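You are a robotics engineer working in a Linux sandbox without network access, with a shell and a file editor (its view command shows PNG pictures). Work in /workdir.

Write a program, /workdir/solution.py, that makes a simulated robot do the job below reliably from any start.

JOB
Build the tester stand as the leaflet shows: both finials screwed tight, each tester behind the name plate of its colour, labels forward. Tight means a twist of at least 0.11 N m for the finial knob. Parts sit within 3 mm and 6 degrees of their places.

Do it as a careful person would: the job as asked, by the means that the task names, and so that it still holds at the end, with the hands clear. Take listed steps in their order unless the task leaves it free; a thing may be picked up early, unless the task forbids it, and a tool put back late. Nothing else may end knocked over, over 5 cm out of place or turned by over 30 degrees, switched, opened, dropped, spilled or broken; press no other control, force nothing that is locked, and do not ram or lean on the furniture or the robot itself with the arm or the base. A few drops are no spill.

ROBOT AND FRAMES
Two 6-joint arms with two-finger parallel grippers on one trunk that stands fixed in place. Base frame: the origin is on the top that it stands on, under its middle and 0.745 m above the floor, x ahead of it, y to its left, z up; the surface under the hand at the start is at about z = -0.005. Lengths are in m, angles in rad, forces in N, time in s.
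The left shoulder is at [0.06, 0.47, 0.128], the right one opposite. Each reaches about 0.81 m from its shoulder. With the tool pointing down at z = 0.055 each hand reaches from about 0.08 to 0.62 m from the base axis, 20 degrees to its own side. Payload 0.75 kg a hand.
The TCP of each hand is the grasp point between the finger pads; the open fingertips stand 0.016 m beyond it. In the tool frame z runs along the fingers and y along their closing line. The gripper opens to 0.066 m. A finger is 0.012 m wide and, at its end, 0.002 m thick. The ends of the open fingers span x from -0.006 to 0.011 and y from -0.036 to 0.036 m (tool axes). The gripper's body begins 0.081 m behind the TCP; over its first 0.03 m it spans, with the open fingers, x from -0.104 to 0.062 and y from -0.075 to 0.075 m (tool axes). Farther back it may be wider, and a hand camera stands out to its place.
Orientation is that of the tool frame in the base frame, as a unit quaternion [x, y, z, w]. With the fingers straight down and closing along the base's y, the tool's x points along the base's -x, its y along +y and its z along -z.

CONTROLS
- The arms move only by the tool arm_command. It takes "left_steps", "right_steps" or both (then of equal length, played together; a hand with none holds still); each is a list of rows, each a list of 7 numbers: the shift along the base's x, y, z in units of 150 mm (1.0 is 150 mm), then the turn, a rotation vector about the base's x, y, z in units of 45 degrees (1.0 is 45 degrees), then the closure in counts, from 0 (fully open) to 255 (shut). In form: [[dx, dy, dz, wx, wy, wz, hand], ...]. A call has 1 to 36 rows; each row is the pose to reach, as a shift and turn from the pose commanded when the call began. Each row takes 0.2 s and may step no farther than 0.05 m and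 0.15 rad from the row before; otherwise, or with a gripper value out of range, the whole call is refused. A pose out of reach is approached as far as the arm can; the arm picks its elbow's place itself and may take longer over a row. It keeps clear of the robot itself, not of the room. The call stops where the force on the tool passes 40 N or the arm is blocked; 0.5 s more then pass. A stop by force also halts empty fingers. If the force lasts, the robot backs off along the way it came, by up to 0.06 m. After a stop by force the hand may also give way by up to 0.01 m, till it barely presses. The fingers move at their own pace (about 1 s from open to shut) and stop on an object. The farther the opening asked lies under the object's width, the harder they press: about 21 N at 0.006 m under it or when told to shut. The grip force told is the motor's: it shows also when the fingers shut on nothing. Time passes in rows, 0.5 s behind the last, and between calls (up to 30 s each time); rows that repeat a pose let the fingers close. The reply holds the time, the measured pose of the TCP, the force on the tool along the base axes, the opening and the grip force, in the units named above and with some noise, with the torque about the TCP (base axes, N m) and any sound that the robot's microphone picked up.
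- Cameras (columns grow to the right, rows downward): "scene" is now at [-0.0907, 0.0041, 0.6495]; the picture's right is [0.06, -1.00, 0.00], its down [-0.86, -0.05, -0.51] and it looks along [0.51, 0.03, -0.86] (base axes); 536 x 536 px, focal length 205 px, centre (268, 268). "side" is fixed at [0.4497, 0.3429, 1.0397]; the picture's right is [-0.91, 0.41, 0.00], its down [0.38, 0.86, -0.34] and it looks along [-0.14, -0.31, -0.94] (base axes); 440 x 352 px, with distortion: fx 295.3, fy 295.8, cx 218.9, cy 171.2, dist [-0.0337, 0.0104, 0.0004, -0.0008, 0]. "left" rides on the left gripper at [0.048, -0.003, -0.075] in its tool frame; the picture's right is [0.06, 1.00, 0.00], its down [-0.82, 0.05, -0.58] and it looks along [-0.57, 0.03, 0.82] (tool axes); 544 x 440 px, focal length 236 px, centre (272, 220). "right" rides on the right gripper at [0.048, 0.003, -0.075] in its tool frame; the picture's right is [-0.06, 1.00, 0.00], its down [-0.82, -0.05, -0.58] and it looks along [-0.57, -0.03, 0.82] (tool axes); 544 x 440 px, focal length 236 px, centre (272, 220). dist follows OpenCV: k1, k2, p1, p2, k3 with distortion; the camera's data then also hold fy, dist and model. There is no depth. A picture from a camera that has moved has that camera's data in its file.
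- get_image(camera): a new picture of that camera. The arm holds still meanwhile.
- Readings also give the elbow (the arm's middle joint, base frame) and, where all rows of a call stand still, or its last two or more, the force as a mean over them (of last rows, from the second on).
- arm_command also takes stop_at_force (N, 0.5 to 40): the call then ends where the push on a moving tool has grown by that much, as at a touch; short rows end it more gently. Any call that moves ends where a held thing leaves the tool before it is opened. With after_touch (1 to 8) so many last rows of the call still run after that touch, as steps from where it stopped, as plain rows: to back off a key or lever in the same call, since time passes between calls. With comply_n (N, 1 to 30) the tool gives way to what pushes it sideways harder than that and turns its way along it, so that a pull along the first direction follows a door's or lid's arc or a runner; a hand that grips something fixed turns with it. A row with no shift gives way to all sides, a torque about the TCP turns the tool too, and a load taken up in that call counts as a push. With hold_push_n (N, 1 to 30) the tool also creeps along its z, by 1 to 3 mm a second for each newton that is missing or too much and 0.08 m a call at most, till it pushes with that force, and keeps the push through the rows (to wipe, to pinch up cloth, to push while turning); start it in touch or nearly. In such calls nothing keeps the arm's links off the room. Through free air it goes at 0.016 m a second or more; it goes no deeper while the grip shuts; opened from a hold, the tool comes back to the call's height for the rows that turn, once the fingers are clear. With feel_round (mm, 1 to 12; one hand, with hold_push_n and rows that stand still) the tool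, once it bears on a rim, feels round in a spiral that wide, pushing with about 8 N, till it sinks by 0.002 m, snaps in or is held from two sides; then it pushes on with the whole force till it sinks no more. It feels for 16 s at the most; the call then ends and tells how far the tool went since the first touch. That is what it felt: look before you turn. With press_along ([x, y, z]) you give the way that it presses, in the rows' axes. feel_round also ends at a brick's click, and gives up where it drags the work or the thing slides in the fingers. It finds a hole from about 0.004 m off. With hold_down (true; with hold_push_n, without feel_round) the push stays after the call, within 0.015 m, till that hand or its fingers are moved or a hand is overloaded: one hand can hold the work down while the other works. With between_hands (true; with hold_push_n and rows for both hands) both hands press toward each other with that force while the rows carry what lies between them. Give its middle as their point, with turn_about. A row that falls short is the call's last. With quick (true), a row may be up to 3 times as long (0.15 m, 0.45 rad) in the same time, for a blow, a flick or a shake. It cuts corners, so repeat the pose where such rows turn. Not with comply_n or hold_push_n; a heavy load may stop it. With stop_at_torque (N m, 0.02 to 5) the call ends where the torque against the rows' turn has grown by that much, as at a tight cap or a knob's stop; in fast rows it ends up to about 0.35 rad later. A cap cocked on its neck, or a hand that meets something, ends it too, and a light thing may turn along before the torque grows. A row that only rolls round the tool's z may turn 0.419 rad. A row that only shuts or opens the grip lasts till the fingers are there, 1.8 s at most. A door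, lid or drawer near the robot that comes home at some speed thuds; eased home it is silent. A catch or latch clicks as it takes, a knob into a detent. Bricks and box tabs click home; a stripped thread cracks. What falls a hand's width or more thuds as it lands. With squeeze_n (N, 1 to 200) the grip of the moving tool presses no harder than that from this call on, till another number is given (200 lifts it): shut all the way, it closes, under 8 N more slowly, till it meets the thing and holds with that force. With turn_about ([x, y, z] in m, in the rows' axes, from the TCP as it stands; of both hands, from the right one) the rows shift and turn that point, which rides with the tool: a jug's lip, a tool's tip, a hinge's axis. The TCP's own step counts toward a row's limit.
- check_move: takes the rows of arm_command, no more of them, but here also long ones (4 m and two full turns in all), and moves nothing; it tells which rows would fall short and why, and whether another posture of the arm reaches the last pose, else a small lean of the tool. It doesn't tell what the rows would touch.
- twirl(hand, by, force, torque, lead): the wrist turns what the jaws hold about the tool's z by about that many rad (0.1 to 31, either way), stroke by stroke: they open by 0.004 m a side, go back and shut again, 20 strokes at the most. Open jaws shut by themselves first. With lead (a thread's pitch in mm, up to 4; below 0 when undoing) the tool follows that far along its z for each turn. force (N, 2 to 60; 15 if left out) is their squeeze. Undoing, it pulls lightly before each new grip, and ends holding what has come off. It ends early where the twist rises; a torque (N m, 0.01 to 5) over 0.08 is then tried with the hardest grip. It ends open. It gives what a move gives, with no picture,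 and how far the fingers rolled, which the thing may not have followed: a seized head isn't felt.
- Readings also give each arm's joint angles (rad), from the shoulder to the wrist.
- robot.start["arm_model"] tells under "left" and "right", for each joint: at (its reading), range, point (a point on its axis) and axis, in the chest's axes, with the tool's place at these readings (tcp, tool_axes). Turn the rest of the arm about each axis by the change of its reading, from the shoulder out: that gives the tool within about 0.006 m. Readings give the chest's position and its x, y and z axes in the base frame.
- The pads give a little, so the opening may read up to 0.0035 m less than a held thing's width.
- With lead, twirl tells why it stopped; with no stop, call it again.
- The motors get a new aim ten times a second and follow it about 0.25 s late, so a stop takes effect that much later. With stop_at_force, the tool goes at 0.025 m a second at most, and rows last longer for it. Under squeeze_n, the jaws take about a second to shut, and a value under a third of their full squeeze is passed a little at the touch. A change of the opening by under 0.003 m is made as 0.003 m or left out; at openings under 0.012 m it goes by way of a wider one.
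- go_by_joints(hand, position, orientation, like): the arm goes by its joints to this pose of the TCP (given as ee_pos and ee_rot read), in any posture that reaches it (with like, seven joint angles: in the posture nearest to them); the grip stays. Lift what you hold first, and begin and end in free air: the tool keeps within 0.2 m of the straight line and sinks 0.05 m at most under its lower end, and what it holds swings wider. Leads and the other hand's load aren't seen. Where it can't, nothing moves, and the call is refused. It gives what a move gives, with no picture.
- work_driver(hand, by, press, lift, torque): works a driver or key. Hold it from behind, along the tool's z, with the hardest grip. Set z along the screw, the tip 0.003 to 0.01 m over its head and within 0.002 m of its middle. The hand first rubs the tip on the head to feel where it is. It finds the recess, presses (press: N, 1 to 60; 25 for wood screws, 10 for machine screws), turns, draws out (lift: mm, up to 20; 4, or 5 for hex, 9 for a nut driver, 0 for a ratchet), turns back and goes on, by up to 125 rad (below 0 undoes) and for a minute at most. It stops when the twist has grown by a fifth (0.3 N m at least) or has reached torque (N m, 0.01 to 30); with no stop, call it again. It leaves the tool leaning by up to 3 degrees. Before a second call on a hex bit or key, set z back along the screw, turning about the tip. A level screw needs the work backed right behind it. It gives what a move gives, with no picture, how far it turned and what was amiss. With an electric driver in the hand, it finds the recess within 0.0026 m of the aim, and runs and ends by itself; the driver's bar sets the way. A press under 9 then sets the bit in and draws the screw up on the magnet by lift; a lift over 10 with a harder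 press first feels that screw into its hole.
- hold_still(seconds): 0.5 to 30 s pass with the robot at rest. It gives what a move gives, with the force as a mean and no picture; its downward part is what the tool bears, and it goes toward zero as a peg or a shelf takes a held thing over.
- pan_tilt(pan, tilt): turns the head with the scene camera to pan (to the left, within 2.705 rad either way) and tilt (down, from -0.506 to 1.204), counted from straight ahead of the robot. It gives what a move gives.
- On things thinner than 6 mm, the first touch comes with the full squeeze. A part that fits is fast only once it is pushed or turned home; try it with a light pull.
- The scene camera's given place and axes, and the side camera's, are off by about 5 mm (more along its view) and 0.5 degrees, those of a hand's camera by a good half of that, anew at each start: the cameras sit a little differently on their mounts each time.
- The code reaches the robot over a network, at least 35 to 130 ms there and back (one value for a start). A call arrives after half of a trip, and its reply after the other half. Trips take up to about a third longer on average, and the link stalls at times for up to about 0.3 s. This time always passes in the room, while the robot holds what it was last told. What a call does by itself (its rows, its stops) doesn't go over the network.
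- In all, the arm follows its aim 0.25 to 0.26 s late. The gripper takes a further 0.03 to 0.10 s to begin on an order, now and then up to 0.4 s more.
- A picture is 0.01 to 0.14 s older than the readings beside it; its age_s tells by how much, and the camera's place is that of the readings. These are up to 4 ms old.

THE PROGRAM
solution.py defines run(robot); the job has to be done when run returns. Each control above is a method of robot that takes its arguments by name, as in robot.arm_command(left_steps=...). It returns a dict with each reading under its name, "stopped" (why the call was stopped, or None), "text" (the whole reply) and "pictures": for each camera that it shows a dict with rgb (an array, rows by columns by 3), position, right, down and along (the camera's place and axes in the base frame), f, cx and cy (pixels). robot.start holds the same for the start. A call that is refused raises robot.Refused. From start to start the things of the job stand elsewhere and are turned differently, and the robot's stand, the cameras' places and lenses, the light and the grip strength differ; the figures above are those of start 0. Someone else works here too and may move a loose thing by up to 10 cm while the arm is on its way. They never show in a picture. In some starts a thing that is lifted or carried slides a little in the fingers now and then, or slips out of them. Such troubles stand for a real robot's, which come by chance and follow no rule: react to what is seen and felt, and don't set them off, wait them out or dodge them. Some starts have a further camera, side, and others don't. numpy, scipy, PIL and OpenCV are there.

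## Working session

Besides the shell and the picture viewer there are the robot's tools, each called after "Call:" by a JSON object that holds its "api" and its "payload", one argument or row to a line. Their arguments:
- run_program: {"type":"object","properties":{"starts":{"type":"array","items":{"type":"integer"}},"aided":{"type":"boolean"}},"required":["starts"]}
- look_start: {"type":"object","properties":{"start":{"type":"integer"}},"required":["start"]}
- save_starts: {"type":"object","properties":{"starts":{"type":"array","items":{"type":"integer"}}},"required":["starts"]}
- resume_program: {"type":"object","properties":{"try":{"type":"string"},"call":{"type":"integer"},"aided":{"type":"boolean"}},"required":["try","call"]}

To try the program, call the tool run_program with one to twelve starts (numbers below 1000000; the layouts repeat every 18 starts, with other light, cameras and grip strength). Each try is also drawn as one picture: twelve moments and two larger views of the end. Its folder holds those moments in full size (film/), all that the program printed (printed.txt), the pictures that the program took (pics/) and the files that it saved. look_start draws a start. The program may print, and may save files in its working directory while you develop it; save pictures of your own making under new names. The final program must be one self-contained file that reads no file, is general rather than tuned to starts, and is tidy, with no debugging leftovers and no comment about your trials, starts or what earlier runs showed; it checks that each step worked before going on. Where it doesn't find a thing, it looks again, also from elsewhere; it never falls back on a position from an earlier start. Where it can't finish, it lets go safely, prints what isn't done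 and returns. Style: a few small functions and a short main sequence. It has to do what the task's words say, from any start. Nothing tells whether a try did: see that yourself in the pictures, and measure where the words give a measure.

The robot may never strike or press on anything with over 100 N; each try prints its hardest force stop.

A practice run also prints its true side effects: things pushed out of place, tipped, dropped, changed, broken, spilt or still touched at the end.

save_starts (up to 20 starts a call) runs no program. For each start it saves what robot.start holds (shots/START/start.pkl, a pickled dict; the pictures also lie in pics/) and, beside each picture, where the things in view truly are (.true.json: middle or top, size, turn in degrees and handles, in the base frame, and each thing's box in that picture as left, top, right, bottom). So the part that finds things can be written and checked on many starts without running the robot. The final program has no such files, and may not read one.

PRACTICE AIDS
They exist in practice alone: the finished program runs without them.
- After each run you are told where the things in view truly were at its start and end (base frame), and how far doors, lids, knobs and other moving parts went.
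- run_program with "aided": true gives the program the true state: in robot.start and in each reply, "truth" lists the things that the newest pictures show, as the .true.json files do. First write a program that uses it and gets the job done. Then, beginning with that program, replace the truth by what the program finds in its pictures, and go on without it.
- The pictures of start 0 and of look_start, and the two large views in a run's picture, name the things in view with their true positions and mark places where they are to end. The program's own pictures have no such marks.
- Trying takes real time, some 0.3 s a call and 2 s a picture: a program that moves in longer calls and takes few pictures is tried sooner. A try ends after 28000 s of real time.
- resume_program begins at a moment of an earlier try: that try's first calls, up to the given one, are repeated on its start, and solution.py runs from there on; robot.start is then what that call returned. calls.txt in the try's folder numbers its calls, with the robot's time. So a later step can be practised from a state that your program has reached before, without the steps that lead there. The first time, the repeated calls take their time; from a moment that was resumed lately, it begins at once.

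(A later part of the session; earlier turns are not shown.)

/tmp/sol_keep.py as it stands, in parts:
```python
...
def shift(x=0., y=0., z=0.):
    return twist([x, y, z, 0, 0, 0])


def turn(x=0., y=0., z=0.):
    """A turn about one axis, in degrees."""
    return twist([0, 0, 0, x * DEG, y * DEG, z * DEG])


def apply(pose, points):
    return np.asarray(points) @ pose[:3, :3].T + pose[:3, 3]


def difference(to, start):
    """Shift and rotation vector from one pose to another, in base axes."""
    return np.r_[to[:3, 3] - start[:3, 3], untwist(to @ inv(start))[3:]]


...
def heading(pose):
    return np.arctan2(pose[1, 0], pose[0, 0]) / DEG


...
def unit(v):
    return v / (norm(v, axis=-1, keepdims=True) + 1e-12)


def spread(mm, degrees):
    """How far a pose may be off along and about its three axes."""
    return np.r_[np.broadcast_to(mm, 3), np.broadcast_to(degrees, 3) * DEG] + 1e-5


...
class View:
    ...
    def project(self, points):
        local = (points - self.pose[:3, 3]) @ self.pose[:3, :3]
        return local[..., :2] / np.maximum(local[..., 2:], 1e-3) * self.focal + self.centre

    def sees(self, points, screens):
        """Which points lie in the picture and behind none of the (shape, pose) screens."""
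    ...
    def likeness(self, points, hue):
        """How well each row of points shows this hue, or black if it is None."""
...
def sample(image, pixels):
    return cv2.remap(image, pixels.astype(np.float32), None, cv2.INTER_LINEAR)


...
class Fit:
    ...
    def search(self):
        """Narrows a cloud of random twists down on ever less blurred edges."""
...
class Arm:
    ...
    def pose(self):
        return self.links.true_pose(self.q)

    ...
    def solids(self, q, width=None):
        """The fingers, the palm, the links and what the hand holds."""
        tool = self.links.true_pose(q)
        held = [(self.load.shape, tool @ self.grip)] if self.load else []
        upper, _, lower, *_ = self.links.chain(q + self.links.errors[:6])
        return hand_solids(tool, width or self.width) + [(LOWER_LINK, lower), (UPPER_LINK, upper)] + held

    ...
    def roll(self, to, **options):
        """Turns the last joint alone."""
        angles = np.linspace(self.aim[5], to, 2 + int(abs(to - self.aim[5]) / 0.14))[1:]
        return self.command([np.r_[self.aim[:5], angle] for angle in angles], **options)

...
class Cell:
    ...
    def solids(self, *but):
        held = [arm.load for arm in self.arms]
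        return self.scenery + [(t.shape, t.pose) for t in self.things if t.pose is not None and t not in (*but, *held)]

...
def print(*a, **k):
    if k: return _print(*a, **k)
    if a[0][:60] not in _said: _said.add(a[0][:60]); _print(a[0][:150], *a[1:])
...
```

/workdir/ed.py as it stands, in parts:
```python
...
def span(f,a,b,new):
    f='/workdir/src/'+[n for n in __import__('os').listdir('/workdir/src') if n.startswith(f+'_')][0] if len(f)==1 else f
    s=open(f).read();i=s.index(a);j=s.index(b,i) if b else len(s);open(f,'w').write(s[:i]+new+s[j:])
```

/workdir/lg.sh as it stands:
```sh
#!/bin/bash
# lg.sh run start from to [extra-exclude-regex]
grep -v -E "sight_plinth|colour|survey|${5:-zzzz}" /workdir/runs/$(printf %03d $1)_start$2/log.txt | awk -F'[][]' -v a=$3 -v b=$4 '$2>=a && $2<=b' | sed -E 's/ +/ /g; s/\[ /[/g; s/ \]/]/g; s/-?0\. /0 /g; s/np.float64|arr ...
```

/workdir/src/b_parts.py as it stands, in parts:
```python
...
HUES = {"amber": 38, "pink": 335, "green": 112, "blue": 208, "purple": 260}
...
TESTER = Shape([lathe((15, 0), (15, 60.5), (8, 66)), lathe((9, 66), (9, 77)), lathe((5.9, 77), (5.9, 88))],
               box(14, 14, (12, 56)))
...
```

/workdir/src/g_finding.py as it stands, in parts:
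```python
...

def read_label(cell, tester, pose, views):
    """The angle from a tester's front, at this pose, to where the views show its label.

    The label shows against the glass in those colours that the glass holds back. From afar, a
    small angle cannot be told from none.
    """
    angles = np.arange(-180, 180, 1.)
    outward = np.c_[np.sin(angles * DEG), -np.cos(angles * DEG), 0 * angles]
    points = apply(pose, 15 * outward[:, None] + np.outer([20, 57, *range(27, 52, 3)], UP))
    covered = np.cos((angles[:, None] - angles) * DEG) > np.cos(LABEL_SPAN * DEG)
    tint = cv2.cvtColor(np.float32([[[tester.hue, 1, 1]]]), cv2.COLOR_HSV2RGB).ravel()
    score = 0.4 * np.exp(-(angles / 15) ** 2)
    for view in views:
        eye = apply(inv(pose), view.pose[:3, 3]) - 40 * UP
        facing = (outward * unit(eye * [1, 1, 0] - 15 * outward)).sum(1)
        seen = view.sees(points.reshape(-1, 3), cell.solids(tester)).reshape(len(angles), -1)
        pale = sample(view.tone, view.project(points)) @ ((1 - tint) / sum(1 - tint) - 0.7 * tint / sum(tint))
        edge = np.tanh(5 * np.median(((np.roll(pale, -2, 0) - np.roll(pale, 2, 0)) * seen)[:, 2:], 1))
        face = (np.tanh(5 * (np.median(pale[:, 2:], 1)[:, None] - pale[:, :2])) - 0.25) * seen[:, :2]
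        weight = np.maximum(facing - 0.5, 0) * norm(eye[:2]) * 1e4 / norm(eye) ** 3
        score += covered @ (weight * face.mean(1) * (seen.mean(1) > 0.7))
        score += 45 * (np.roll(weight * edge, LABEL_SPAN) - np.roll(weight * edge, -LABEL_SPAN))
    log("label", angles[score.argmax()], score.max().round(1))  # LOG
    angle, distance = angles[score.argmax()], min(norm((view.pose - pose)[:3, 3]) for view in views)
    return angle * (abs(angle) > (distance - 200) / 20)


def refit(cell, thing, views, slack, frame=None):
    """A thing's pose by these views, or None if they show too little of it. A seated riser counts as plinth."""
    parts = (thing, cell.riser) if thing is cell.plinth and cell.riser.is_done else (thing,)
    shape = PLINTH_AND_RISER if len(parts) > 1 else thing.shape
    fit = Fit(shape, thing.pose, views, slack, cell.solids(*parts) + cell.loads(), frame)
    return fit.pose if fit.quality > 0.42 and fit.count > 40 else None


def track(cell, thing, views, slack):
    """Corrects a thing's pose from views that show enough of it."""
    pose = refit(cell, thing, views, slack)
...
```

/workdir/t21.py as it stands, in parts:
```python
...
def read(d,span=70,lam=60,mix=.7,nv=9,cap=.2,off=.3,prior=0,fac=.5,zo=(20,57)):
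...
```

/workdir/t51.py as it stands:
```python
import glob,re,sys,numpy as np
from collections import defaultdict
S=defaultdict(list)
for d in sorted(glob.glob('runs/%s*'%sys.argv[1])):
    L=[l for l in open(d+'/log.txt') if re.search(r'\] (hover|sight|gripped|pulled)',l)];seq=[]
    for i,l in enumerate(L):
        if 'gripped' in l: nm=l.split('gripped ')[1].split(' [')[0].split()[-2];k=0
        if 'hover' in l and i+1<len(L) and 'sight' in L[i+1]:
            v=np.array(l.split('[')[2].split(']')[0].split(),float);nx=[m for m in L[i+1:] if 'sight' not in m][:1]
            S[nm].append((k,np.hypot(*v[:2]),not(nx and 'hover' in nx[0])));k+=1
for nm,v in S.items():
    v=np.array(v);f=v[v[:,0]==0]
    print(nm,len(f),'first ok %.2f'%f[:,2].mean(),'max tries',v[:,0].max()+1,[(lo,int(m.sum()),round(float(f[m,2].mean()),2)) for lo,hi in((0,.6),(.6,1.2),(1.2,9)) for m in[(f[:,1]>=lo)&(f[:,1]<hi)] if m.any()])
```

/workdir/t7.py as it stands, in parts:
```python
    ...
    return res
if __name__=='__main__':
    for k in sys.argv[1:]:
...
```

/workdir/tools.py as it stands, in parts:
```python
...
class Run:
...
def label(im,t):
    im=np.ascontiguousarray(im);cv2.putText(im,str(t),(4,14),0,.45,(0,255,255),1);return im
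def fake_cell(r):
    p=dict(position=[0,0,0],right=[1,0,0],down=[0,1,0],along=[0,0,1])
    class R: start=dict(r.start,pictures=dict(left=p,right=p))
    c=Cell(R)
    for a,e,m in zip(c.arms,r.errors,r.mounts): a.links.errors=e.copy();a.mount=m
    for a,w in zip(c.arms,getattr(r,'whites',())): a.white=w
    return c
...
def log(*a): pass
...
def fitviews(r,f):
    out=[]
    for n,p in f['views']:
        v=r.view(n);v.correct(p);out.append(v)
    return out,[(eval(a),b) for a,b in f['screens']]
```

```bash
cd /workdir && ls runs | grep -E "^02[2-6]" | tr '\n' ' '; cat > t54.py <<'E'
import re,glob,sys,pickle,numpy as np
A=[]
for d in sorted(sum((glob.glob(f'runs/{r}_start*') for r in sys.argv[1:]),[])):
    try: L=open(d+'/log.txt').read().splitlines();P=pickle.load(open(d+'/log.pkl','rb'))
    except Exception: continue
    S={}
    for l in L:
        m=re.search(r'(SEEN|HELD) (\w+) tester .*yaw err (\S+)',l)
        if m: S.setdefault(m[2],[]).append(m[1][0]+'%.0f'%float(m[3]))
        m=re.search(r'gripped (\w+) tester (\S+)',l)
        if m: S.setdefault(m[1],[]).append('g%.0f'%float(m[2]))
    T=[c['r']['truth'] for c in P['calls'] if c['r'].get('truth')]
    if not T: continue
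    T=T[-1];py=[t['yaw'] for t in T if 'plinth' in t['name']][0]
    e=[(t['yaw']-py+180)%360-180 for t in T if t['name']=='tester' and t['tilt']<10];A+=e
    print(d[5:],e,' | '.join(k[0]+':'+' '.join(v[-6:]) for k,v in S.items()))
A=np.array(A);A=A[abs(A)<15];print(A.mean(),A.std(),np.unique(A,return_counts=True))
E
python3 t54.py 022 023 024 026 | cut -c1-200
```

```text
022_start19 022_start20 022_start22 022_start23 022_start24 022_start26 022_start28 022_start30 023_start18 023_start21 023_start25 023_start27 023_start29 023_start31 023_start32 023_start33 023_start34 023_start35 024_start33 024_start36 024_start37 024_start38 024_start40 024_start42 024_start45 024_start48 025_start48 026_start48 022_start19 [-99.0, -180.0, 3.0, 3.0, -98.0] b:S0 g18 H0 H-0 S-1 | p:H-0 H-1 H0 H1 S-0 g29
022_start20 [0.0, 1.0, 0.0, 2.0, 0.0] b:S-1 g18 H-2 H0 S0 | p:S0 g29 H0 H0 S-2 | a:g18 H-2 H-1 H0 H-1 S-0 | p:g29 H-1 H-1 H-1 H-0 S-1 | g:S-0 g29 H1 H-1 S-2
022_start22 [1.0, -2.0, 1.0, 1.0] b:S-1 g29 H-1 H-3 S-1 | p:S-1 g28 S-1 g18 | a:g18 H-1 H-1 H-0 H-1 S-1 | p:S-2 g18 H2 H-0 S0 | g:g29 H-1 H-1 H-0 H-2 S-1
022_start23 [1.0, 2.0, 2.0, 1.0, 0.0] b:H-1 H-0 H-0 H-1 H0 S-0 | p:S-2 g28 H0 H-1 S-2 | a:S-0 g28 H-1 H-0 S-1 | p:g28 H-0 H-2 H-3 H-3 S-1 | g:S-0 g28 H-1 H-2 S-2
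022_start24 [145.0, 135.0, 120.0, 80.0, 95.0] 
022_start26 [1.0, 0.0, 1.0, 2.0, 3.0] b:S1 g18 H-0 H1 S-1 | p:H-2 H-2 H-2 H-2 H-0 S-2 | a:S-1 g28 H-1 H-2 S-3 | p:S1 g28 H-2 H-3 S-2 | g:S-0 g28 H-0 H-0 S-2
022_start28 [0.0, 2.0, 1.0, 3.0, -1.0] b:S1 g18 H-2 H-1 S-1 | p:S-0 g29 H0 H1 S-0 | a:S-0 g29 H-0 H-2 S-1 | p:g29 H-1 H-2 H-2 H-3 S-1 | g:S1 g29 H-1 H-2 S-2
022_start30 [1.0, -1.0, -1.0, 2.0, 1.0] b:S1 g18 H-2 H0 S-2 | p:S-1 S-1 g29 H-1 H-2 S-2 | a:S-2 g29 H-1 H-2 S-2 | p:S1 g29 H1 H-2 S-2 | g:S-0 g18 H1 H1 S2
023_start18 [1.0, -2.0, -2.0, 2.0, -2.0] b:S-2 g18 H-1 H1 S-0 | p:S0 g18 H2 H-1 S-1 | a:S-1 g28 H-1 H-1 S-0 | p:S1 g18 H1 H3 S1 | g:g28 H2 H1 H2 H2 S2
023_start21 [2.0, 2.0, 3.0, 1.0, 1.0] b:S1 g18 H-0 H-1 S-2 | p:S-1 g29 H-1 H-1 S-1 | a:S-1 g18 H0 H-2 S-3 | p:S-1 g18 H-2 H-1 S-1 | g:S-2 g29 H-3 H-2 S-2
023_start25 [1.0, 1.0, 1.0, 0.0, 1.0] b:S1 g18 H0 H0 S1 | p:S-0 g18 H-0 H0 S1 | a:S-0 g28 H-2 H-0 S-2 | p:g28 H-1 H-0 H-1 H-2 S-1 | g:H-2 H-1 H-1 H-0 H-2 S-2
023_start27 [0.0, 151.0, 8.0, 1.0, -17.0] b:S-0 g18 H0 H-1 S-1
023_start29 [1.0, 1.0, 1.0, 2.0, 1.0] b:S-1 g18 H-1 H-1 S-1 | p:S-0 g28 H-2 H-1 S-0 | a:S1 g28 H-1 H-1 S-2 | p:H-2 H-1 H-2 H-1 H-2 S-2 | g:S-0 g28 H-1 H-1 S-1
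023_start31 [3.0, 3.0, 0.0, -2.0, 0.0] b:g18 S1 g18 H2 H2 S2 | p:S2 g18 H-0 H-0 S-0 | a:g28 H-0 H-1 H-3 H-2 S-2 | p:S-0 g28 H-2 H-1 S-2 | g:S1 g28 H-1 H-1 S-1
023_start32 [-2.0, 1.0, 2.0, -1.0, -1.0] b:g29 H1 H-1 H1 H-0 S-0 | p:S0 g29 H2 H1 S-0 | a:H1 H2 H1 H2 H2 S2 | p:S-1 g29 H-2 H-2 S-2 | g:S0 g29 H-2 H-2 S-1
023_start34 [1.0, 2.0, 2.0, 1.0, -1.0] b:S-0 g18 H-1 H-1 S-0 | p:S-1 g29 H1 H-1 S-1 | a:S0 g29 H-1 H-2 S-1 | p:S0 g29 H-2 H-2 S-2 | g:S-1 g29 H-2 H-1 S-1
023_start35 [2.0, 4.0, 2.0, 3.0, 3.0] b:S0 g18 H-1 H-2 S-1 | p:S-1 g18 H-2 H-0 S-1 | a:S-1 g29 H-3 H-1 S-3 | p:H-3 H-3 H-4 H-4 H-2 S-3 | g:g29 H-2 H-1 H-1 H-2 S-3
024_start33 [1.0, -3.0, -2.0, -3.0] b:S-0 g18 | p:S2 g18 H2 H1 S1 | a:g18 H-1 H-1 H-1 H-2 S-1 | p:S1 g18 H2 H1 S1 | g:S2 g18 H2 H2 S-0
024_start36 [-1.0, -2.0, -1.0, 1.0, -3.0] b:S-2 S-1 g29 H-0 H1 S-1 | p:S-0 g18 H2 H1 S2 | a:H-127 S2 g18 H1 H3 S3 | p:S1 g18 H2 H1 S1 | g:g29 S-0 g18 H1 H1 S1
024_start37 [-1.0, -2.0, 0.0, -1.0, 2.0] b:S1 S-0 g29 H1 H1 S1 | p:g18 H-0 H-0 H-0 H1 S0 | a:S4 S-0 g18 H2 H0 S1 | p:S-0 g18 H1 H-0 S-0 | g:S-0 g28 H1 H-0 S-1
024_start38 [4.0, 3.0, 2.0, 2.0, 0.0] b:g18 H-2 H-2 H-2 H-2 S-1 | p:S1 g18 H0 H-0 S-1 | a:g18 S-1 g18 H-2 H-2 S-2 | p:g29 H-3 H-3 H-3 H-3 S-1 | g:S-0 g29 H-2 H-2 S-1
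024_start40 [2.0, 1.0, 0.0, 0.0, -1.0] b:S1 S-0 g29 H-0 H-1 S-1 | p:g18 H0 H0 H1 H0 S2 | a:S-1 g18 H-1 H-0 S-1 | p:g29 H-2 H-3 H-1 H-2 S-2 | g:S1 g29 H-1 H0 S-1
024_start42 [-2.0, -3.0, -2.0, -2.0] p:S-1 g18 H1 H2 S2 | a:g18 H2 H1 H2 H2 S2 | p:S2 g18 H3 H0 S1 | g:S1 S1 g18 H3 H1 S1
024_start45 [1.0, -2.0, 1.0, -2.0] b:S-1 g18 H0 H1 S0 | p:g18 S1 g18 H-0 H1 S0 | a:g29 H-1 H-1 H-0 H-1 S-1 | p:S0 g29 | g:S1 g29 H2 H2 S1
024_start48 [0.0, 0.0, -2.0, 1.0, 0.0] b:g18 S1 g18 H-1 H0 S-0 | p:g18 H1 H-1 H1 H0 S0 | a:g29 S-1 g28 H-1 H-0 S0 | p:S0 g28 H-1 H-2 S0 | g:S-0 g18 H2 H2 S2
026_start48 [-113.0, 94.0, -138.0, -178.0, -163.0] 
0.5675675675675675 1.8139679349034943 (array([-3., -2., -1.,  0.,  1.,  2.,  3.,  4.,  8.]), array([ 4, 15, 11, 17, 32, 19, 10,  2,  1]))
```

```bash
cd /workdir && grep -n -i -E "tester|label" src/b_parts.py src/i_planning.py src/h_survey.py | cut -c1-220; cat > t55.py <<'E'
# dataset of label sightings with truth -> /tmp/lab.pkl
from tools import *
angles=np.arange(-180,180,1.);outward=np.c_[np.sin(angles*DEG),-np.cos(angles*DEG),0*angles];Z=np.array([20,57,*range(27,52,3)])
def tp(t): return shift(*np.array(t['centre'])*1000)@turn(z=t['yaw'])
D=[]
for d in sorted(glob.glob('runs/02[234]_start*')):
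    if not os.path.exists(d+'/log.pkl'): continue
    r=Run(d[5:8],d.split('start')[1]);by={}
    for f in r.fits:
        if f['shape']=='TESTER' and f['pose'][2,2]>.95 and f['quality']>.4: by.setdefault((f['n'],*np.round(f['guess'][:2,3]/25)) if f['who']=='confirm' else f['n'],[]).append(f)
    for key,fs in by.items():
        f=max(fs,key=lambda f:f['quality']);n=f['n']
        if n<200 or not f['views']: continue
        T=r.calls[f['views'][0][0]-1]['r'].get('truth') or []
        P=[t for c in r.calls[:n] for t in c['r'].get('truth') or [] if 'plinth' in t['name']][-1]
        mp=[g for g in r.fits if g['n']<=n and g['shape'].startswith('PLINTH') and g['frame'] is None and g['quality']>.42 and g['count']>40][-1]['pose']
        W=mp@shift(z=16)@inv(tp(P));mid=apply(f['pose'],TESTER.middle)
        C=[t for t in T if t['name']=='tester' and norm((W@tp(t))[:3,3]-mid)<6]
        if not C: continue
        true=heading(inv(f['pose'])@W@tp(C[0]));pose=f['pose']@turn(z=true)
        vs,scr=fitviews(r,f);out=[]
        col=min(HUES,key=lambda c:0) ;c=fake_cell(r)
        if any(v.side=='scene' for v in vs): continue
        for v in vs: v.arm=c.arms[v.side=='right']
        col=max(HUES,key=lambda h:sum(v.likeness(apply(pose,[TESTER.core]),HUES[h])[0] for v in vs))
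        for v in vs:
            own=Fit(TESTER,pose,[v],spread([1,1,1],0),scr);e={}
            for nm,p in(('joint',pose),('own',own.pose)):
                pts=apply(p,15*outward[:,None]+np.outer(Z,UP))
                e[nm]=dict(eye=apply(inv(p),v.pose[:3,3])-40*UP,seen=v.sees(pts.reshape(-1,3),scr).reshape(360,-1),tone=sample(v.tone,v.project(pts)).astype('f2'))
            out.append(dict(e,n=v.n,side=v.side,shift=difference(own.pose,pose)[:3]))
        D.append(dict(tag=(d[5:],n),who=f['who'],col=col,vs=out,pose=pose,tilt=C[0]['tilt']))
pickle.dump(D,open('/tmp/lab.pkl','wb'));print(len(D))
E
time OMP_NUM_THREADS=1 python3 t55.py
```

```text
src/b_parts.py:32:TESTER = Shape([lathe((15, 0), (15, 60.5), (8, 66)), lathe((9, 66), (9, 77)), lathe((5.9, 77), (5.9, 88))],
src/b_parts.py:35:ROUND = (FINIAL, TESTER, CUP)
src/b_parts.py:36:LABEL_SPAN = 70  # degrees from the middle of a tester's label to its edges
src/i_planning.py:27:FACING_LABEL_EDGE = [90 + side * angle for side in (1, -1) for angle in (30, 45, 60, 75, 90)]
src/i_planning.py:43:    TESTER: grips(TESTER, [(0, 0, 46)], FACING_LABEL_EDGE, [25, 10, 40, 0, 55, 70], 30, beyond=5)
src/i_planning.py:44:    + grips(TESTER, [(0, 0, 73)], FACING_LABEL_EDGE, [15, 5, 30], 18, cost=3, beyond=11),
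src/i_planning.py:81:    taken_as = CUP if thing.shape is TESTER and not is_upright(thing.pose) else thing.shape
src/i_planning.py:113:    if thing.shape is TESTER and is_upright(thing.pose):
1392
real	6m1.536s
user	5m57.061s
sys	0m2.983s
```

```bash
cd /workdir && cat > t56.py <<'E'
from tools import *
D=pickle.load(open('/tmp/lab.pkl','rb'))
angles=np.arange(-180,180,1.);outward=np.c_[np.sin(angles*DEG),-np.cos(angles*DEG),0*angles]
def parts(d,v,kind):
    e=v[kind];tint=cv2.cvtColor(np.float32([[[HUES[d['col']],1,1]]]),cv2.COLOR_HSV2RGB).ravel()
    eye,seen=e['eye'],e['seen'];facing=(outward*unit(eye*[1,1,0]-15*outward)).sum(1)
    pale=e['tone'].astype('f4')@((1-tint)/sum(1-tint)-.7*tint/sum(tint))
    return eye,seen,facing,pale
if __name__=='__main__':
  for kind in('joint','own'):
    R=[]
    for d in D:
        for v in d['vs']:
            eye,seen,facing,pale=parts(d,v,kind)
            g=np.median(((np.roll(pale,-2,0)-np.roll(pale,2,0))*seen)[:,2:],1)
            for s in(-1,1):
                i=180+70*s
                if facing[i]>.5 and seen[i-10:i+11,2:].mean()>.8:
                    w=-s*g[i-12:i+13];c=np.maximum(w-.6*w.max(),0)
                    if w.max()>.05: R.append((s,s*(c@np.arange(-12,13))/c.sum(),facing[i],norm(eye),list(HUES).index(d['col']),d['who']=='confirm',np.arctan2(eye[0],-eye[1])/DEG*s-70,np.arcsin(unit(eye)[2])/DEG))
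    R=np.array(R);print(kind,len(R))
    def rep(t,m): 
        if m.sum()>4: print('  %-14s n %4d mean %5.2f sd %.2f'%(t,m.sum(),np.median(R[m,1]),1.48*np.median(abs(R[m,1]-np.median(R[m,1])))))
    for s in(-1,1): rep(f'side {s}',(R[:,0]==s)&(R[:,3]<200))
    for a,b in((0,110),(110,150),(150,200),(200,280),(280,999)): rep(f'dist {a}',(R[:,3]>a)&(R[:,3]<=b))
    for k,h in enumerate(HUES): rep(h,(R[:,4]==k)&(R[:,3]<150));rep(h+' far',(R[:,4]==k)&(R[:,3]>250))
    for a in range(-60,60,20): rep(f'az {a}',(R[:,6]>a)&(R[:,6]<=a+20)&(R[:,3]<200))
E
python3 t56.py
```

```text
joint 3226
  side -1        n  167 mean -0.78 sd 1.18
  side 1         n  469 mean -0.05 sd 1.31
  dist 0         n  201 mean -0.57 sd 1.34
  dist 110       n  306 mean -0.28 sd 1.28
  dist 150       n  129 mean  0.37 sd 1.14
  dist 200       n  281 mean  0.46 sd 1.60
  dist 280       n 2309 mean  0.54 sd 1.58
  amber          n   91 mean -0.64 sd 1.10
  amber far      n  512 mean  0.58 sd 1.61
  pink           n   87 mean -0.81 sd 1.42
  pink far       n  496 mean -0.13 sd 1.26
  green          n   89 mean -0.61 sd 1.24
  green far      n  636 mean  0.50 sd 1.38
  blue           n   80 mean  0.03 sd 1.35
  blue far       n  442 mean  1.11 sd 1.81
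  purple         n  160 mean -0.09 sd 1.42
  purple far     n  445 mean  0.88 sd 1.67
  az -60         n  365 mean  0.07 sd 1.26
  az -40         n  152 mean  0.03 sd 1.21
  az -20         n   40 mean -0.74 sd 0.81
  az 0           n   37 mean -1.45 sd 0.46
  az 20          n   37 mean -1.56 sd 1.50
  az 40          n    5 mean -1.29 sd 2.57
own 3215
  side -1        n  168 mean -0.43 sd 1.33
  side 1         n  469 mean  0.08 sd 1.33
  dist 0         n  201 mean -0.56 sd 1.52
  dist 110       n  307 mean -0.10 sd 1.18
  dist 150       n  129 mean  0.44 sd 1.12
  dist 200       n  283 mean  0.45 sd 1.86
  dist 280       n 2295 mean  0.69 sd 1.43
  amber          n   92 mean -0.63 sd 1.32
  amber far      n  511 mean  0.72 sd 1.36
  pink           n   87 mean -0.57 sd 1.34
  pink far       n  490 mean -0.01 sd 0.98
  green          n   89 mean -0.79 sd 1.04
  green far      n  636 mean  0.80 sd 1.49
  blue           n   80 mean  0.33 sd 1.12
  blue far       n  440 mean  1.28 sd 1.58
  purple         n  160 mean  0.10 sd 1.14
  purple far     n  445 mean  1.01 sd 1.60
  az -60         n  364 mean  0.21 sd 1.14
  az -40         n  154 mean  0.14 sd 1.41
  az -20         n   40 mean -0.60 sd 0.92
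  az 0           n   37 mean -1.42 sd 0.53
  az 20          n   37 mean -1.62 sd 1.10
  az 40          n    5 mean -1.49 sd 2.46
```

```bash
cd /workdir && cat > t57.py <<'E'
from t56 import *
covered=np.cos((angles[:,None]-angles)*DEG)>np.cos(70*DEG)
for d in D:
    d['p']={k:[parts(d,v,k) for v in d['vs']] for k in('joint',)};d['dist']=min(norm(p[0]) for p in d['p']['joint'])
    d['case']='held' if d['who']!='confirm' else 'near%d'%min(2,len(d['vs'])) if d['dist']<240 else 'far'
    p=d['p']['joint'][0];d['sg']=np.sign(p[0][0])
def old(d,kind='joint'):
    score=.4*np.exp(-(angles/15)**2)*0
    for eye,seen,facing,pale in d['p'][kind]:
        edge=np.tanh(5*np.median(((np.roll(pale,-2,0)-np.roll(pale,2,0))*seen)[:,2:],1))
        face=(np.tanh(5*(np.median(pale[:,2:],1)[:,None]-pale[:,:2]))-.25)*seen[:,:2]
        w=np.maximum(facing-.5,0)*norm(eye[:2])*1e4/norm(eye)**3
        score=score+covered@(w*face.mean(1)*(seen.mean(1)>.7))+45*(np.roll(w*edge,70)-np.roll(w*edge,-70))
    return angles[score.argmax()]
def fine(d,kind='joint',pw=1,fac=.5,lin=0,thr=.6,half=12,span=70.):
    a=int(old(d,kind));N=[]
    for eye,seen,facing,pale in d['p'][kind]:
        g=np.median(((np.roll(pale,-2,0)-np.roll(pale,2,0))*seen)[:,2:],1)
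        for s in(-1,1):
            idx=(180+a+70*s+np.arange(-half,half+1))%360;w=-s*g[idx];c=np.maximum(w-thr*w.max(),1e-9)
            k=max(facing[idx[half]]-fac,0)*(seen[idx,2:].mean()>.8)*np.tanh(5*max(w.max(),0))/norm(eye)**pw
            N.append((k,c@np.arange(-half,half+1)/c.sum()-s*(span-70)))
    k,x=np.array(N).T
    d['k']=k.sum()
    return a+k@x/(k.sum()+1e-12)
def rep(f,**k):
    e=np.array([f(d,**k) for d in D]);out=[]
    for c in('held','near1','near2','far'):
        m=np.array([d['case']==c for d in D]);x=e[m];sg=np.array([d['sg'] for d in D])[m];g=abs(x)<8
        out.append('%s n%d b%5.2f sb%5.2f rms %.2f p99 %.1f bad %d'%(c,m.sum(),x[g].mean(),(x*sg)[g].mean(),np.sqrt((x[g]**2).mean()),np.percentile(abs(x[g]),99),(~g).sum()))
    print(f.__name__,k,'\n  '+'\n  '.join(out));return e
if __name__=='__main__':
    rep(old);rep(fine);rep(fine,pw=0);rep(fine,pw=0,fac=.3)
E
time python3 t57.py
```

```text
old {} 
  held n398 b-0.35 sb-1.10 rms 1.56 p99 4.0 bad 11
  near1 n156 b-0.05 sb-0.43 rms 0.93 p99 2.5 bad 2
  near2 n172 b-0.47 sb-0.68 rms 1.44 p99 4.0 bad 2
  far n666 b-0.06 sb 0.24 rms 1.64 p99 5.0 bad 14
fine {} 
  held n398 b 0.01 sb-0.51 rms 1.31 p99 3.2 bad 10
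  near1 n156 b 0.56 sb 0.38 rms 1.09 p99 2.4 bad 2
  near2 n172 b-0.46 sb-0.68 rms 1.26 p99 3.3 bad 2
  far n666 b-0.19 sb 0.04 rms 1.22 p99 3.7 bad 6
fine {'pw': 0} 
  held n398 b-0.01 sb-0.58 rms 1.36 p99 3.2 bad 10
  near1 n156 b 0.56 sb 0.38 rms 1.09 p99 2.4 bad 2
  near2 n172 b-0.55 sb-0.77 rms 1.41 p99 4.3 bad 2
  far n666 b-0.22 sb 0.03 rms 1.23 p99 3.8 bad 6
fine {'pw': 0, 'fac': 0.3} 
  held n398 b-0.01 sb-0.57 rms 1.34 p99 3.2 bad 10
  near1 n156 b 0.56 sb 0.38 rms 1.09 p99 2.4 bad 2
  near2 n172 b-0.49 sb-0.72 rms 1.34 p99 4.0 bad 2
  far n666 b-0.22 sb 0.04 rms 1.22 p99 4.0 bad 6
real	0m7.245s
user	0m7.001s
sys	0m0.305s
```

```bash
cd /workdir && sed -e "s#glob.glob('runs/02\[234\]_start\*')#glob.glob('runs/02[78]_start*')#; s#/tmp/lab.pkl#/tmp/lab2.pkl#" t55.py | python3 -c "
import sys,re
s=sys.stdin.read()
a=s.index('        T=r.calls');b=s.index('        vs,scr=')
s=s[:a]+'''        mp=[g for g in r.fits if g['n']<=n and g['shape'].startswith('PLINTH') and g['frame'] is None and g['quality']>.42 and g['count']>40][-1]['pose']
        if not (abs(apply(inv(mp),f['pose'][:3,3])[:2])<[90,60]).all() or f['who']!='confirm': continue
        pose=f['pose']@turn(z=heading(inv(f['pose'])@mp));C=[dict(tilt=0)]
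'''+s[b:]
print(s)" > t58.py && OMP_NUM_THREADS=1 python3 t58.py && sed -i "s#open('/tmp/lab.pkl','rb')#open(os.environ.get('LAB','/tmp/lab.pkl'),'rb')#" t56.py && cat > t59.py <<'E'
from t57 import *
S={}
for d in D: S.setdefault(d['tag'][0],{}).setdefault(d['col'],[]).append('%d/%.1f'%(old(d),fine(d)))
for k,v in S.items(): print(k,' | '.join(c[:2]+' '+' '.join(x[-2:]) for c,x in v.items()))
E
LAB=/tmp/lab2.pkl python3 t59.py
```

```text
147
027_start54 bl -1/0.2 0/-0.0 | pu -1/-0.8 -2/-1.9 | am 0/0.4 2/2.5 | pi -3/-2.3 0/-0.2 | gr 0/-0.6 -4/-2.1
027_start55 bl 2/1.7 2/2.2 | pu 0/-1.3 0/0.3 | am 0/-0.3 0/-0.7 | pi -1/-0.7 -1/-0.4 | gr -1/-0.5 0/-0.1
027_start56 bl 1/0.5 1/1.7 | pu -1/-1.0 1/0.1 | am 0/0.4 3/2.5 | pi -1/-0.1 | gr 0/1.6 2/1.4
027_start57 bl 1/1.7 -1/-0.9 | pu 2/2.7 | am -2/-1.7 2/2.3 | pi 1/1.2 | gr 4/3.5
027_start58 bl 0/-0.6 -1/-1.1 | pu -1/-2.1 0/0.6 | am -2/-1.8 0/-0.2 | pi 0/0.9 2/2.3 | gr -1/-1.0 1/0.9
027_start59 bl 1/1.5 | pu 0/0.5 1/2.0 | am -4/2.4 2/2.1 | pi 2/2.3 4/3.2 | gr 1/1.4 2/2.1
027_start60 bl 0/0.7 0/0.7 | pu 0/0.7 0/-0.1 | am -3/-2.6 | pi -1/-1.8 -1/-1.6 | gr -1/-1.0 -2/-2.0
027_start61 bl 0/0.1 0/0.5 | pu 1/1.5 1/1.8 | am 0/0.3 0/-0.8 | pi -1/-0.1 0/0.1 | gr 0/0.2 1/0.5
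028_start63 bl 1/3.0 0/1.0 | pu 1/0.0 | am 0/0.5 4/3.3 | pi -1/-0.9 2/2.3 | gr -2/-0.5 0/0.5
028_start64 bl 4/3.8 5/5.7 | pu 1/0.4 3/2.6 | am 0/1.1 4/4.3 | pi 0/0.7 2/2.2 | gr 0/-0.1 0/1.0
028_start65 bl 0/0.5 0/-0.1 | pu 1/0.7 1/0.9 | am 0/0.6 1/1.8 | pi 1/1.2 3/2.8 | gr -1/-0.5 -1/-0.1
028_start66 bl 0/1.7 0/-0.8 | pu -1/-1.7 -2/-1.8 | am 0/-0.5 -2/-0.1 | pi 0/0.7 1/0.9 | gr 1/-1.1 -3/-2.9
028_start67 bl 2/4.2 | pu 0/-1.2 | am 0/-0.3 1/1.6 | pi 0/0.4 2/1.6 | gr 0/-0.4 0/-0.1
028_start68 bl -2/-2.3 -1/-1.5 | pu 0/0.5 -4/-2.6 | am 1/0.6 -1/-2.4 | pi -2/-1.0 -2/0.9 | gr 0/-0.0
028_start69 bl 0/-1.0 -3/-1.0 | pu 0/0.9 2/1.5 | am -1/-0.7 -178/-179.0 | pi -3/-2.8 -4/-3.7 | gr 1/0.9 1/1.4
```

```bash
cd /workdir && cat > t60.py <<'E'
from t57 import *
def simple(d,thr=.6,g=0,half=10,span=70):
    a=old(d);S=0
    for eye,seen,facing,pale in d['p']['joint']:
        e=np.median(((np.roll(pale,-2,0)-np.roll(pale,2,0))*seen)[:,2:],1)
        if g: e=np.tanh(g*e)
        w=np.maximum(facing-.5,0)*norm(eye[:2])*1e4/norm(eye)**3
        S=S+np.roll(w*e,span)-np.roll(w*e,-span)
    off=(angles-a+180)%360-180;S=S*(abs(off)<half)
    c=np.maximum(S-thr*S.max(),0)
    return a+c@off/(c.sum()+1e-9)
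rep(simple);rep(simple,g=5);rep(simple,span=69);rep(simple,g=5,span=69);rep(simple,thr=.8,span=69)
E
python3 t60.py
```

```text
simple {} 
  held n398 b-0.30 sb-1.05 rms 1.49 p99 3.5 bad 11
  near1 n156 b-0.06 sb-0.54 rms 0.93 p99 2.4 bad 2
  near2 n172 b-0.45 sb-0.81 rms 1.43 p99 3.6 bad 2
  far n666 b 0.05 sb 0.19 rms 1.46 p99 4.8 bad 17
simple {'g': 5} 
  held n398 b-0.37 sb-1.17 rms 1.56 p99 3.7 bad 11
  near1 n156 b-0.16 sb-0.66 rms 1.00 p99 2.5 bad 2
  near2 n172 b-0.47 sb-0.83 rms 1.45 p99 3.6 bad 2
  far n666 b 0.07 sb 0.20 rms 1.48 p99 5.0 bad 17
simple {'span': 69} 
  held n398 b 0.10 sb-0.14 rms 1.08 p99 2.9 bad 11
  near1 n156 b 0.41 sb 0.46 rms 0.89 p99 1.9 bad 2
  near2 n172 b-0.31 sb-0.41 rms 1.37 p99 3.8 bad 2
  far n666 b-0.19 sb 0.42 rms 1.76 p99 5.0 bad 18
simple {'g': 5, 'span': 69} 
  held n398 b 0.04 sb-0.26 rms 1.07 p99 2.8 bad 11
  near1 n156 b 0.31 sb 0.34 rms 0.83 p99 1.8 bad 2
  near2 n172 b-0.32 sb-0.43 rms 1.36 p99 3.9 bad 2
  far n666 b-0.17 sb 0.42 rms 1.74 p99 5.0 bad 19
simple {'thr': 0.8, 'span': 69} 
  held n398 b 0.11 sb-0.12 rms 1.08 p99 3.0 bad 11
  near1 n156 b 0.42 sb 0.48 rms 0.90 p99 1.9 bad 2
  near2 n172 b-0.28 sb-0.37 rms 1.36 p99 4.0 bad 2
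  far n666 b-0.19 sb 0.41 rms 1.75 p99 5.0 bad 18
```

```bash
cd /workdir && cat > t60.py <<'E'
from t57 import *
def per(d,thr=.6,half=11,d0=200,k=1e9,wt=0,lin=0,root=1):
    a=old(d);E=[]
    for eye,seen,facing,pale in d['p']['joint']:
        e=np.median(((np.roll(pale,-2,0)-np.roll(pale,2,0))*seen)[:,2:],1)
        w=np.maximum(facing-.5,0)*norm(eye[:2])*1e4/norm(eye)**3
        for s in(1,-1): E.append((s*np.roll(e*w if wt else e,70*s),np.roll(w*(seen.mean(1)>.7),70*s)*norm(eye)**root,s*(norm(eye)-d0)/k))
    off=(angles-a+180)%360-180;N=[]
    for e,w,b in E:
        e=e*(abs(off)<half);c=np.maximum(e-thr*e.max(),0)
        N.append((w[int(a)+180]*np.tanh(5*e.max()/(w[int(a)+180]+1e-9)**wt),c@off/(c.sum()+1e-9)+b))
    k,x=np.array(N).T
    return a+k@x/(k.sum()+1e-9)
rep(per);rep(per,k=200);rep(per,k=200,root=0);rep(per,k=150,d0=220);rep(per,k=150,d0=220,root=0)
E
python3 t60.py
```

```text
per {} 
  held n398 b 0.02 sb-0.54 rms 1.33 p99 3.3 bad 10
  near1 n156 b 0.56 sb 0.38 rms 1.09 p99 2.4 bad 2
  near2 n172 b-0.51 sb-0.73 rms 1.37 p99 3.6 bad 2
  far n666 b-0.23 sb 0.01 rms 1.27 p99 3.4 bad 6
per {'k': 200} 
  held n398 b 0.25 sb-0.10 rms 1.22 p99 2.9 bad 10
  near1 n156 b 0.68 sb 0.59 rms 1.19 p99 2.6 bad 2
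  near2 n172 b-0.35 sb-0.55 rms 1.17 p99 3.2 bad 2
  far n666 b-0.08 sb-0.08 rms 1.16 p99 3.2 bad 6
per {'k': 200, 'root': 0} 
  held n398 b 0.27 sb-0.03 rms 1.23 p99 2.9 bad 10
  near1 n156 b 0.68 sb 0.59 rms 1.19 p99 2.6 bad 2
  near2 n172 b-0.27 sb-0.47 rms 1.06 p99 3.0 bad 2
  far n666 b-0.07 sb-0.08 rms 1.15 p99 3.1 bad 6
per {'k': 150, 'd0': 220} 
  held n398 b 0.38 sb 0.15 rms 1.24 p99 3.2 bad 10
  near1 n156 b 0.78 sb 0.79 rms 1.31 p99 2.8 bad 2
  near2 n172 b-0.30 sb-0.47 rms 1.13 p99 3.3 bad 2
  far n666 b-0.06 sb-0.09 rms 1.16 p99 3.2 bad 6
per {'k': 150, 'd0': 220, 'root': 0} 
  held n398 b 0.40 sb 0.24 rms 1.25 p99 3.2 bad 10
  near1 n156 b 0.78 sb 0.79 rms 1.31 p99 2.8 bad 2
  near2 n172 b-0.22 sb-0.38 rms 1.02 p99 2.9 bad 2
  far n666 b-0.05 sb-0.09 rms 1.15 p99 3.2 bad 6
```

```bash
cd /workdir && cat > /tmp/e2.py <<'E'
from ed import *
span('g','def read_label(','def refit(','''def read_label(cell, tester, pose, views):
    """The angle from a tester's front, at this pose, to where the views show its label.

    The label shows against the glass in those colours that the glass holds back. Its face tells
    roughly where it is and its edges finely; from afar, blur widens it and a small angle counts less.
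    """
    angles = np.arange(-180, 180, 1.)
    outward = np.c_[np.sin(angles * DEG), -np.cos(angles * DEG), 0 * angles]
    points = apply(pose, 15 * outward[:, None] + np.outer([20, 57, *range(27, 52, 3)], UP))
    covered = np.cos((angles[:, None] - angles) * DEG) > np.cos(LABEL_SPAN * DEG)
    tint = cv2.cvtColor(np.float32([[[tester.hue, 1, 1]]]), cv2.COLOR_HSV2RGB).ravel()
    score, edges = 0.4 * np.exp(-(angles / 15) ** 2), []
    for view in views:
        eye = apply(inv(pose), view.pose[:3, 3]) - 40 * UP
        facing = (outward * unit(eye * [1, 1, 0] - 15 * outward)).sum(1)
        seen = view.sees(points.reshape(-1, 3), cell.solids(tester)).reshape(len(angles), -1)
        pale = sample(view.tone, view.project(points)) @ ((1 - tint) / sum(1 - tint) - 0.7 * tint / sum(tint))
        rise = np.median(((np.roll(pale, -2, 0) - np.roll(pale, 2, 0)) * seen)[:, 2:], 1)
        face = (np.tanh(5 * (np.median(pale[:, 2:], 1)[:, None] - pale[:, :2])) - 0.25) * seen[:, :2]
        weight, is_clear = np.maximum(facing - 0.5, 0) * norm(eye[:2]) * 1e4 / norm(eye) ** 3, seen.mean(1) > 0.7
        score += covered @ (weight * is_clear * face.mean(1))
        for side in (1, -1):
            edge, trust, clear = np.roll([side * rise, weight, is_clear], side * LABEL_SPAN, 1)
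            score += 45 * trust * np.tanh(5 * edge)
            edges.append((edge, trust * clear, side * (norm(eye) / 200 - 1)))
    best, near, offsets, weights = score.argmax(), np.arange(-10, 11), [0], [1e-3]
    for edge, trust, widening in edges:
        edge = edge.take(best + near, mode="wrap")
        offsets.append(np.average(near, weights=np.maximum(edge - 0.6 * edge.max(), 1e-9)) + widening)
        weights.append(trust[best] * np.tanh(5 * max(edge.max(), 0)))
    angle = angles[best] + np.average(offsets, weights=weights)
    log("label", angles[best], angle.round(1), score.max().round(1))  # LOG
    is_far = all(norm((view.pose - pose)[:3, 3]) > 270 for view in views)
    return angle * (0.6 if is_far and abs(angle) < 8 else 1)


''')
E
PYTHONPATH=/workdir python3 /tmp/e2.py; grep -n -A3 "def refit" src/g_finding.py | head; cat ed.py; python3 t51.py 028 | tail -20; W=170 ./lg.sh 28 69 560 860 "fit |sink|label|colour|hover|plan |at grip" | grep -E "plate|TROUB"
```

```text
201:def refit(cell, thing, views, slack, frame=None):
202-    """A thing's pose by these views, or None if they show too little of it. A seated riser counts as plinth."""
203-    parts = (thing, cell.riser) if thing is cell.plinth and cell.riser.is_done else (thing,)
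204-    shape = PLINTH_AND_RISER if len(parts) > 1 else thing.shape
def sub(f,old,new):
    f='/workdir/src/'+[n for n in __import__('os').listdir('/workdir/src') if n.startswith(f+'_')][0] if len(f)==1 else f
    s=open(f).read();assert s.count(old)==1,(f,old,s.count(old));open(f,'w').write(s.replace(old,new))
def span(f,a,b,new):
    f='/workdir/src/'+[n for n in __import__('os').listdir('/workdir/src') if n.startswith(f+'_')][0] if len(f)==1 else f
    s=open(f).read();i=s.index(a);j=s.index(b,i) if b else len(s);open(f,'w').write(s[:i]+new+s[j:])
post 30 first ok 0.93 max tries 2.0 [(0, 18, 1.0), (0.6, 9, 1.0), (1.2, 3, 0.33)]
riser 8 first ok 0.62 max tries 5.0 [(0, 6, 0.5), (0.6, 2, 1.0)]
card 7 first ok 0.86 max tries 4.0 [(0, 6, 0.83), (0.6, 1, 1.0)]
plate 44 first ok 0.86 max tries 3.0 [(0, 32, 0.94), (0.6, 8, 0.88), (1.2, 4, 0.25)]
tester 37 first ok 0.78 max tries 8.0 [(0, 26, 0.85), (0.6, 8, 0.75), (1.2, 3, 0.33)]
cup 13 first ok 1.00 max tries 1.0 [(0, 8, 1.0), (0.6, 3, 1.0), (1.2, 2, 1.0)]
[659] gripped purple plate 38.8 [0.94 0.87 -0.42 0.36 0.13 -0.24]
[666] sight purple plate aside 1.9 above 33.2 [0 1.89 33.12 0.41 -0.6 0.53]
[680] sight purple plate aside 1.9 above -0.2 [0.36 -1.84 -0.48 -1.24 0.82 -0.15]
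[696] gripped blue plate 38.8 [-0.85 -0.81 -0.2 -0.11 0.09 -0.48]
[702] sight blue plate aside 0.8 above 25.0 [0.27 0.72 24.64 0.94 0.19 0.17]
[711] sight blue plate aside 0.8 above 0.3 [-0.45 0.69 -0.02 0.94 -0.05 -0.11]
[724] gripped blue plate 38.8 [0.91 0.28 0.55 0.43 0.6 -0.13]
[730] sight blue plate aside 0.5 above 41.2 [0.05 -0.55 40.92 -0.02 1.18 -0.02]
[741] sight blue plate aside 0.8 above 0.6 [-0.17 0.79 0.28 -0.93 0.08 0.12]
[756] gripped green plate 38.8 [-0.03 1.72 -0.35 -0.07 0.54 0.88]
[762] sight green plate aside 2.7 above 30.5 [-0.13 2.71 30.13 1.63 -0.78 0.75]
[772] sight green plate aside 1.7 above -1.4 [-1.64 -0.23 -1.47 -0.52 0.42 0.86]
[787] gripped pink plate 38.8 [0.71 0.98 0.12 0.37 0.15 -0.52]
[795] sight pink plate aside 1.5 above 29.2 [-1.48 -0.16 28.92 0.25 1.05 -0.39]
[809] sight pink plate aside 1.7 above -0.1 [0.97 -1.37 -0.53 -0.88 -1.1 0.41]
[826] gripped amber plate 38.8 [0.63 0.76 0.15 -0.02 -0.2 -0.52]
[833] sight amber plate aside 3.7 above 27.6 [-2.53 -2.64 27.53 -0.67 1.35 -0.19]
[847] sight amber plate aside 0.1 above -0.2 [0.04 -0.14 -0.21 0.79 -1.38 0.18]
```

```bash
cd /workdir && python3 -c "
import cv2
im=cv2.imread('runs/028_start69/film.png');cv2.imwrite('v/a.png',im[600:])"
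```

```text
(no output)
```

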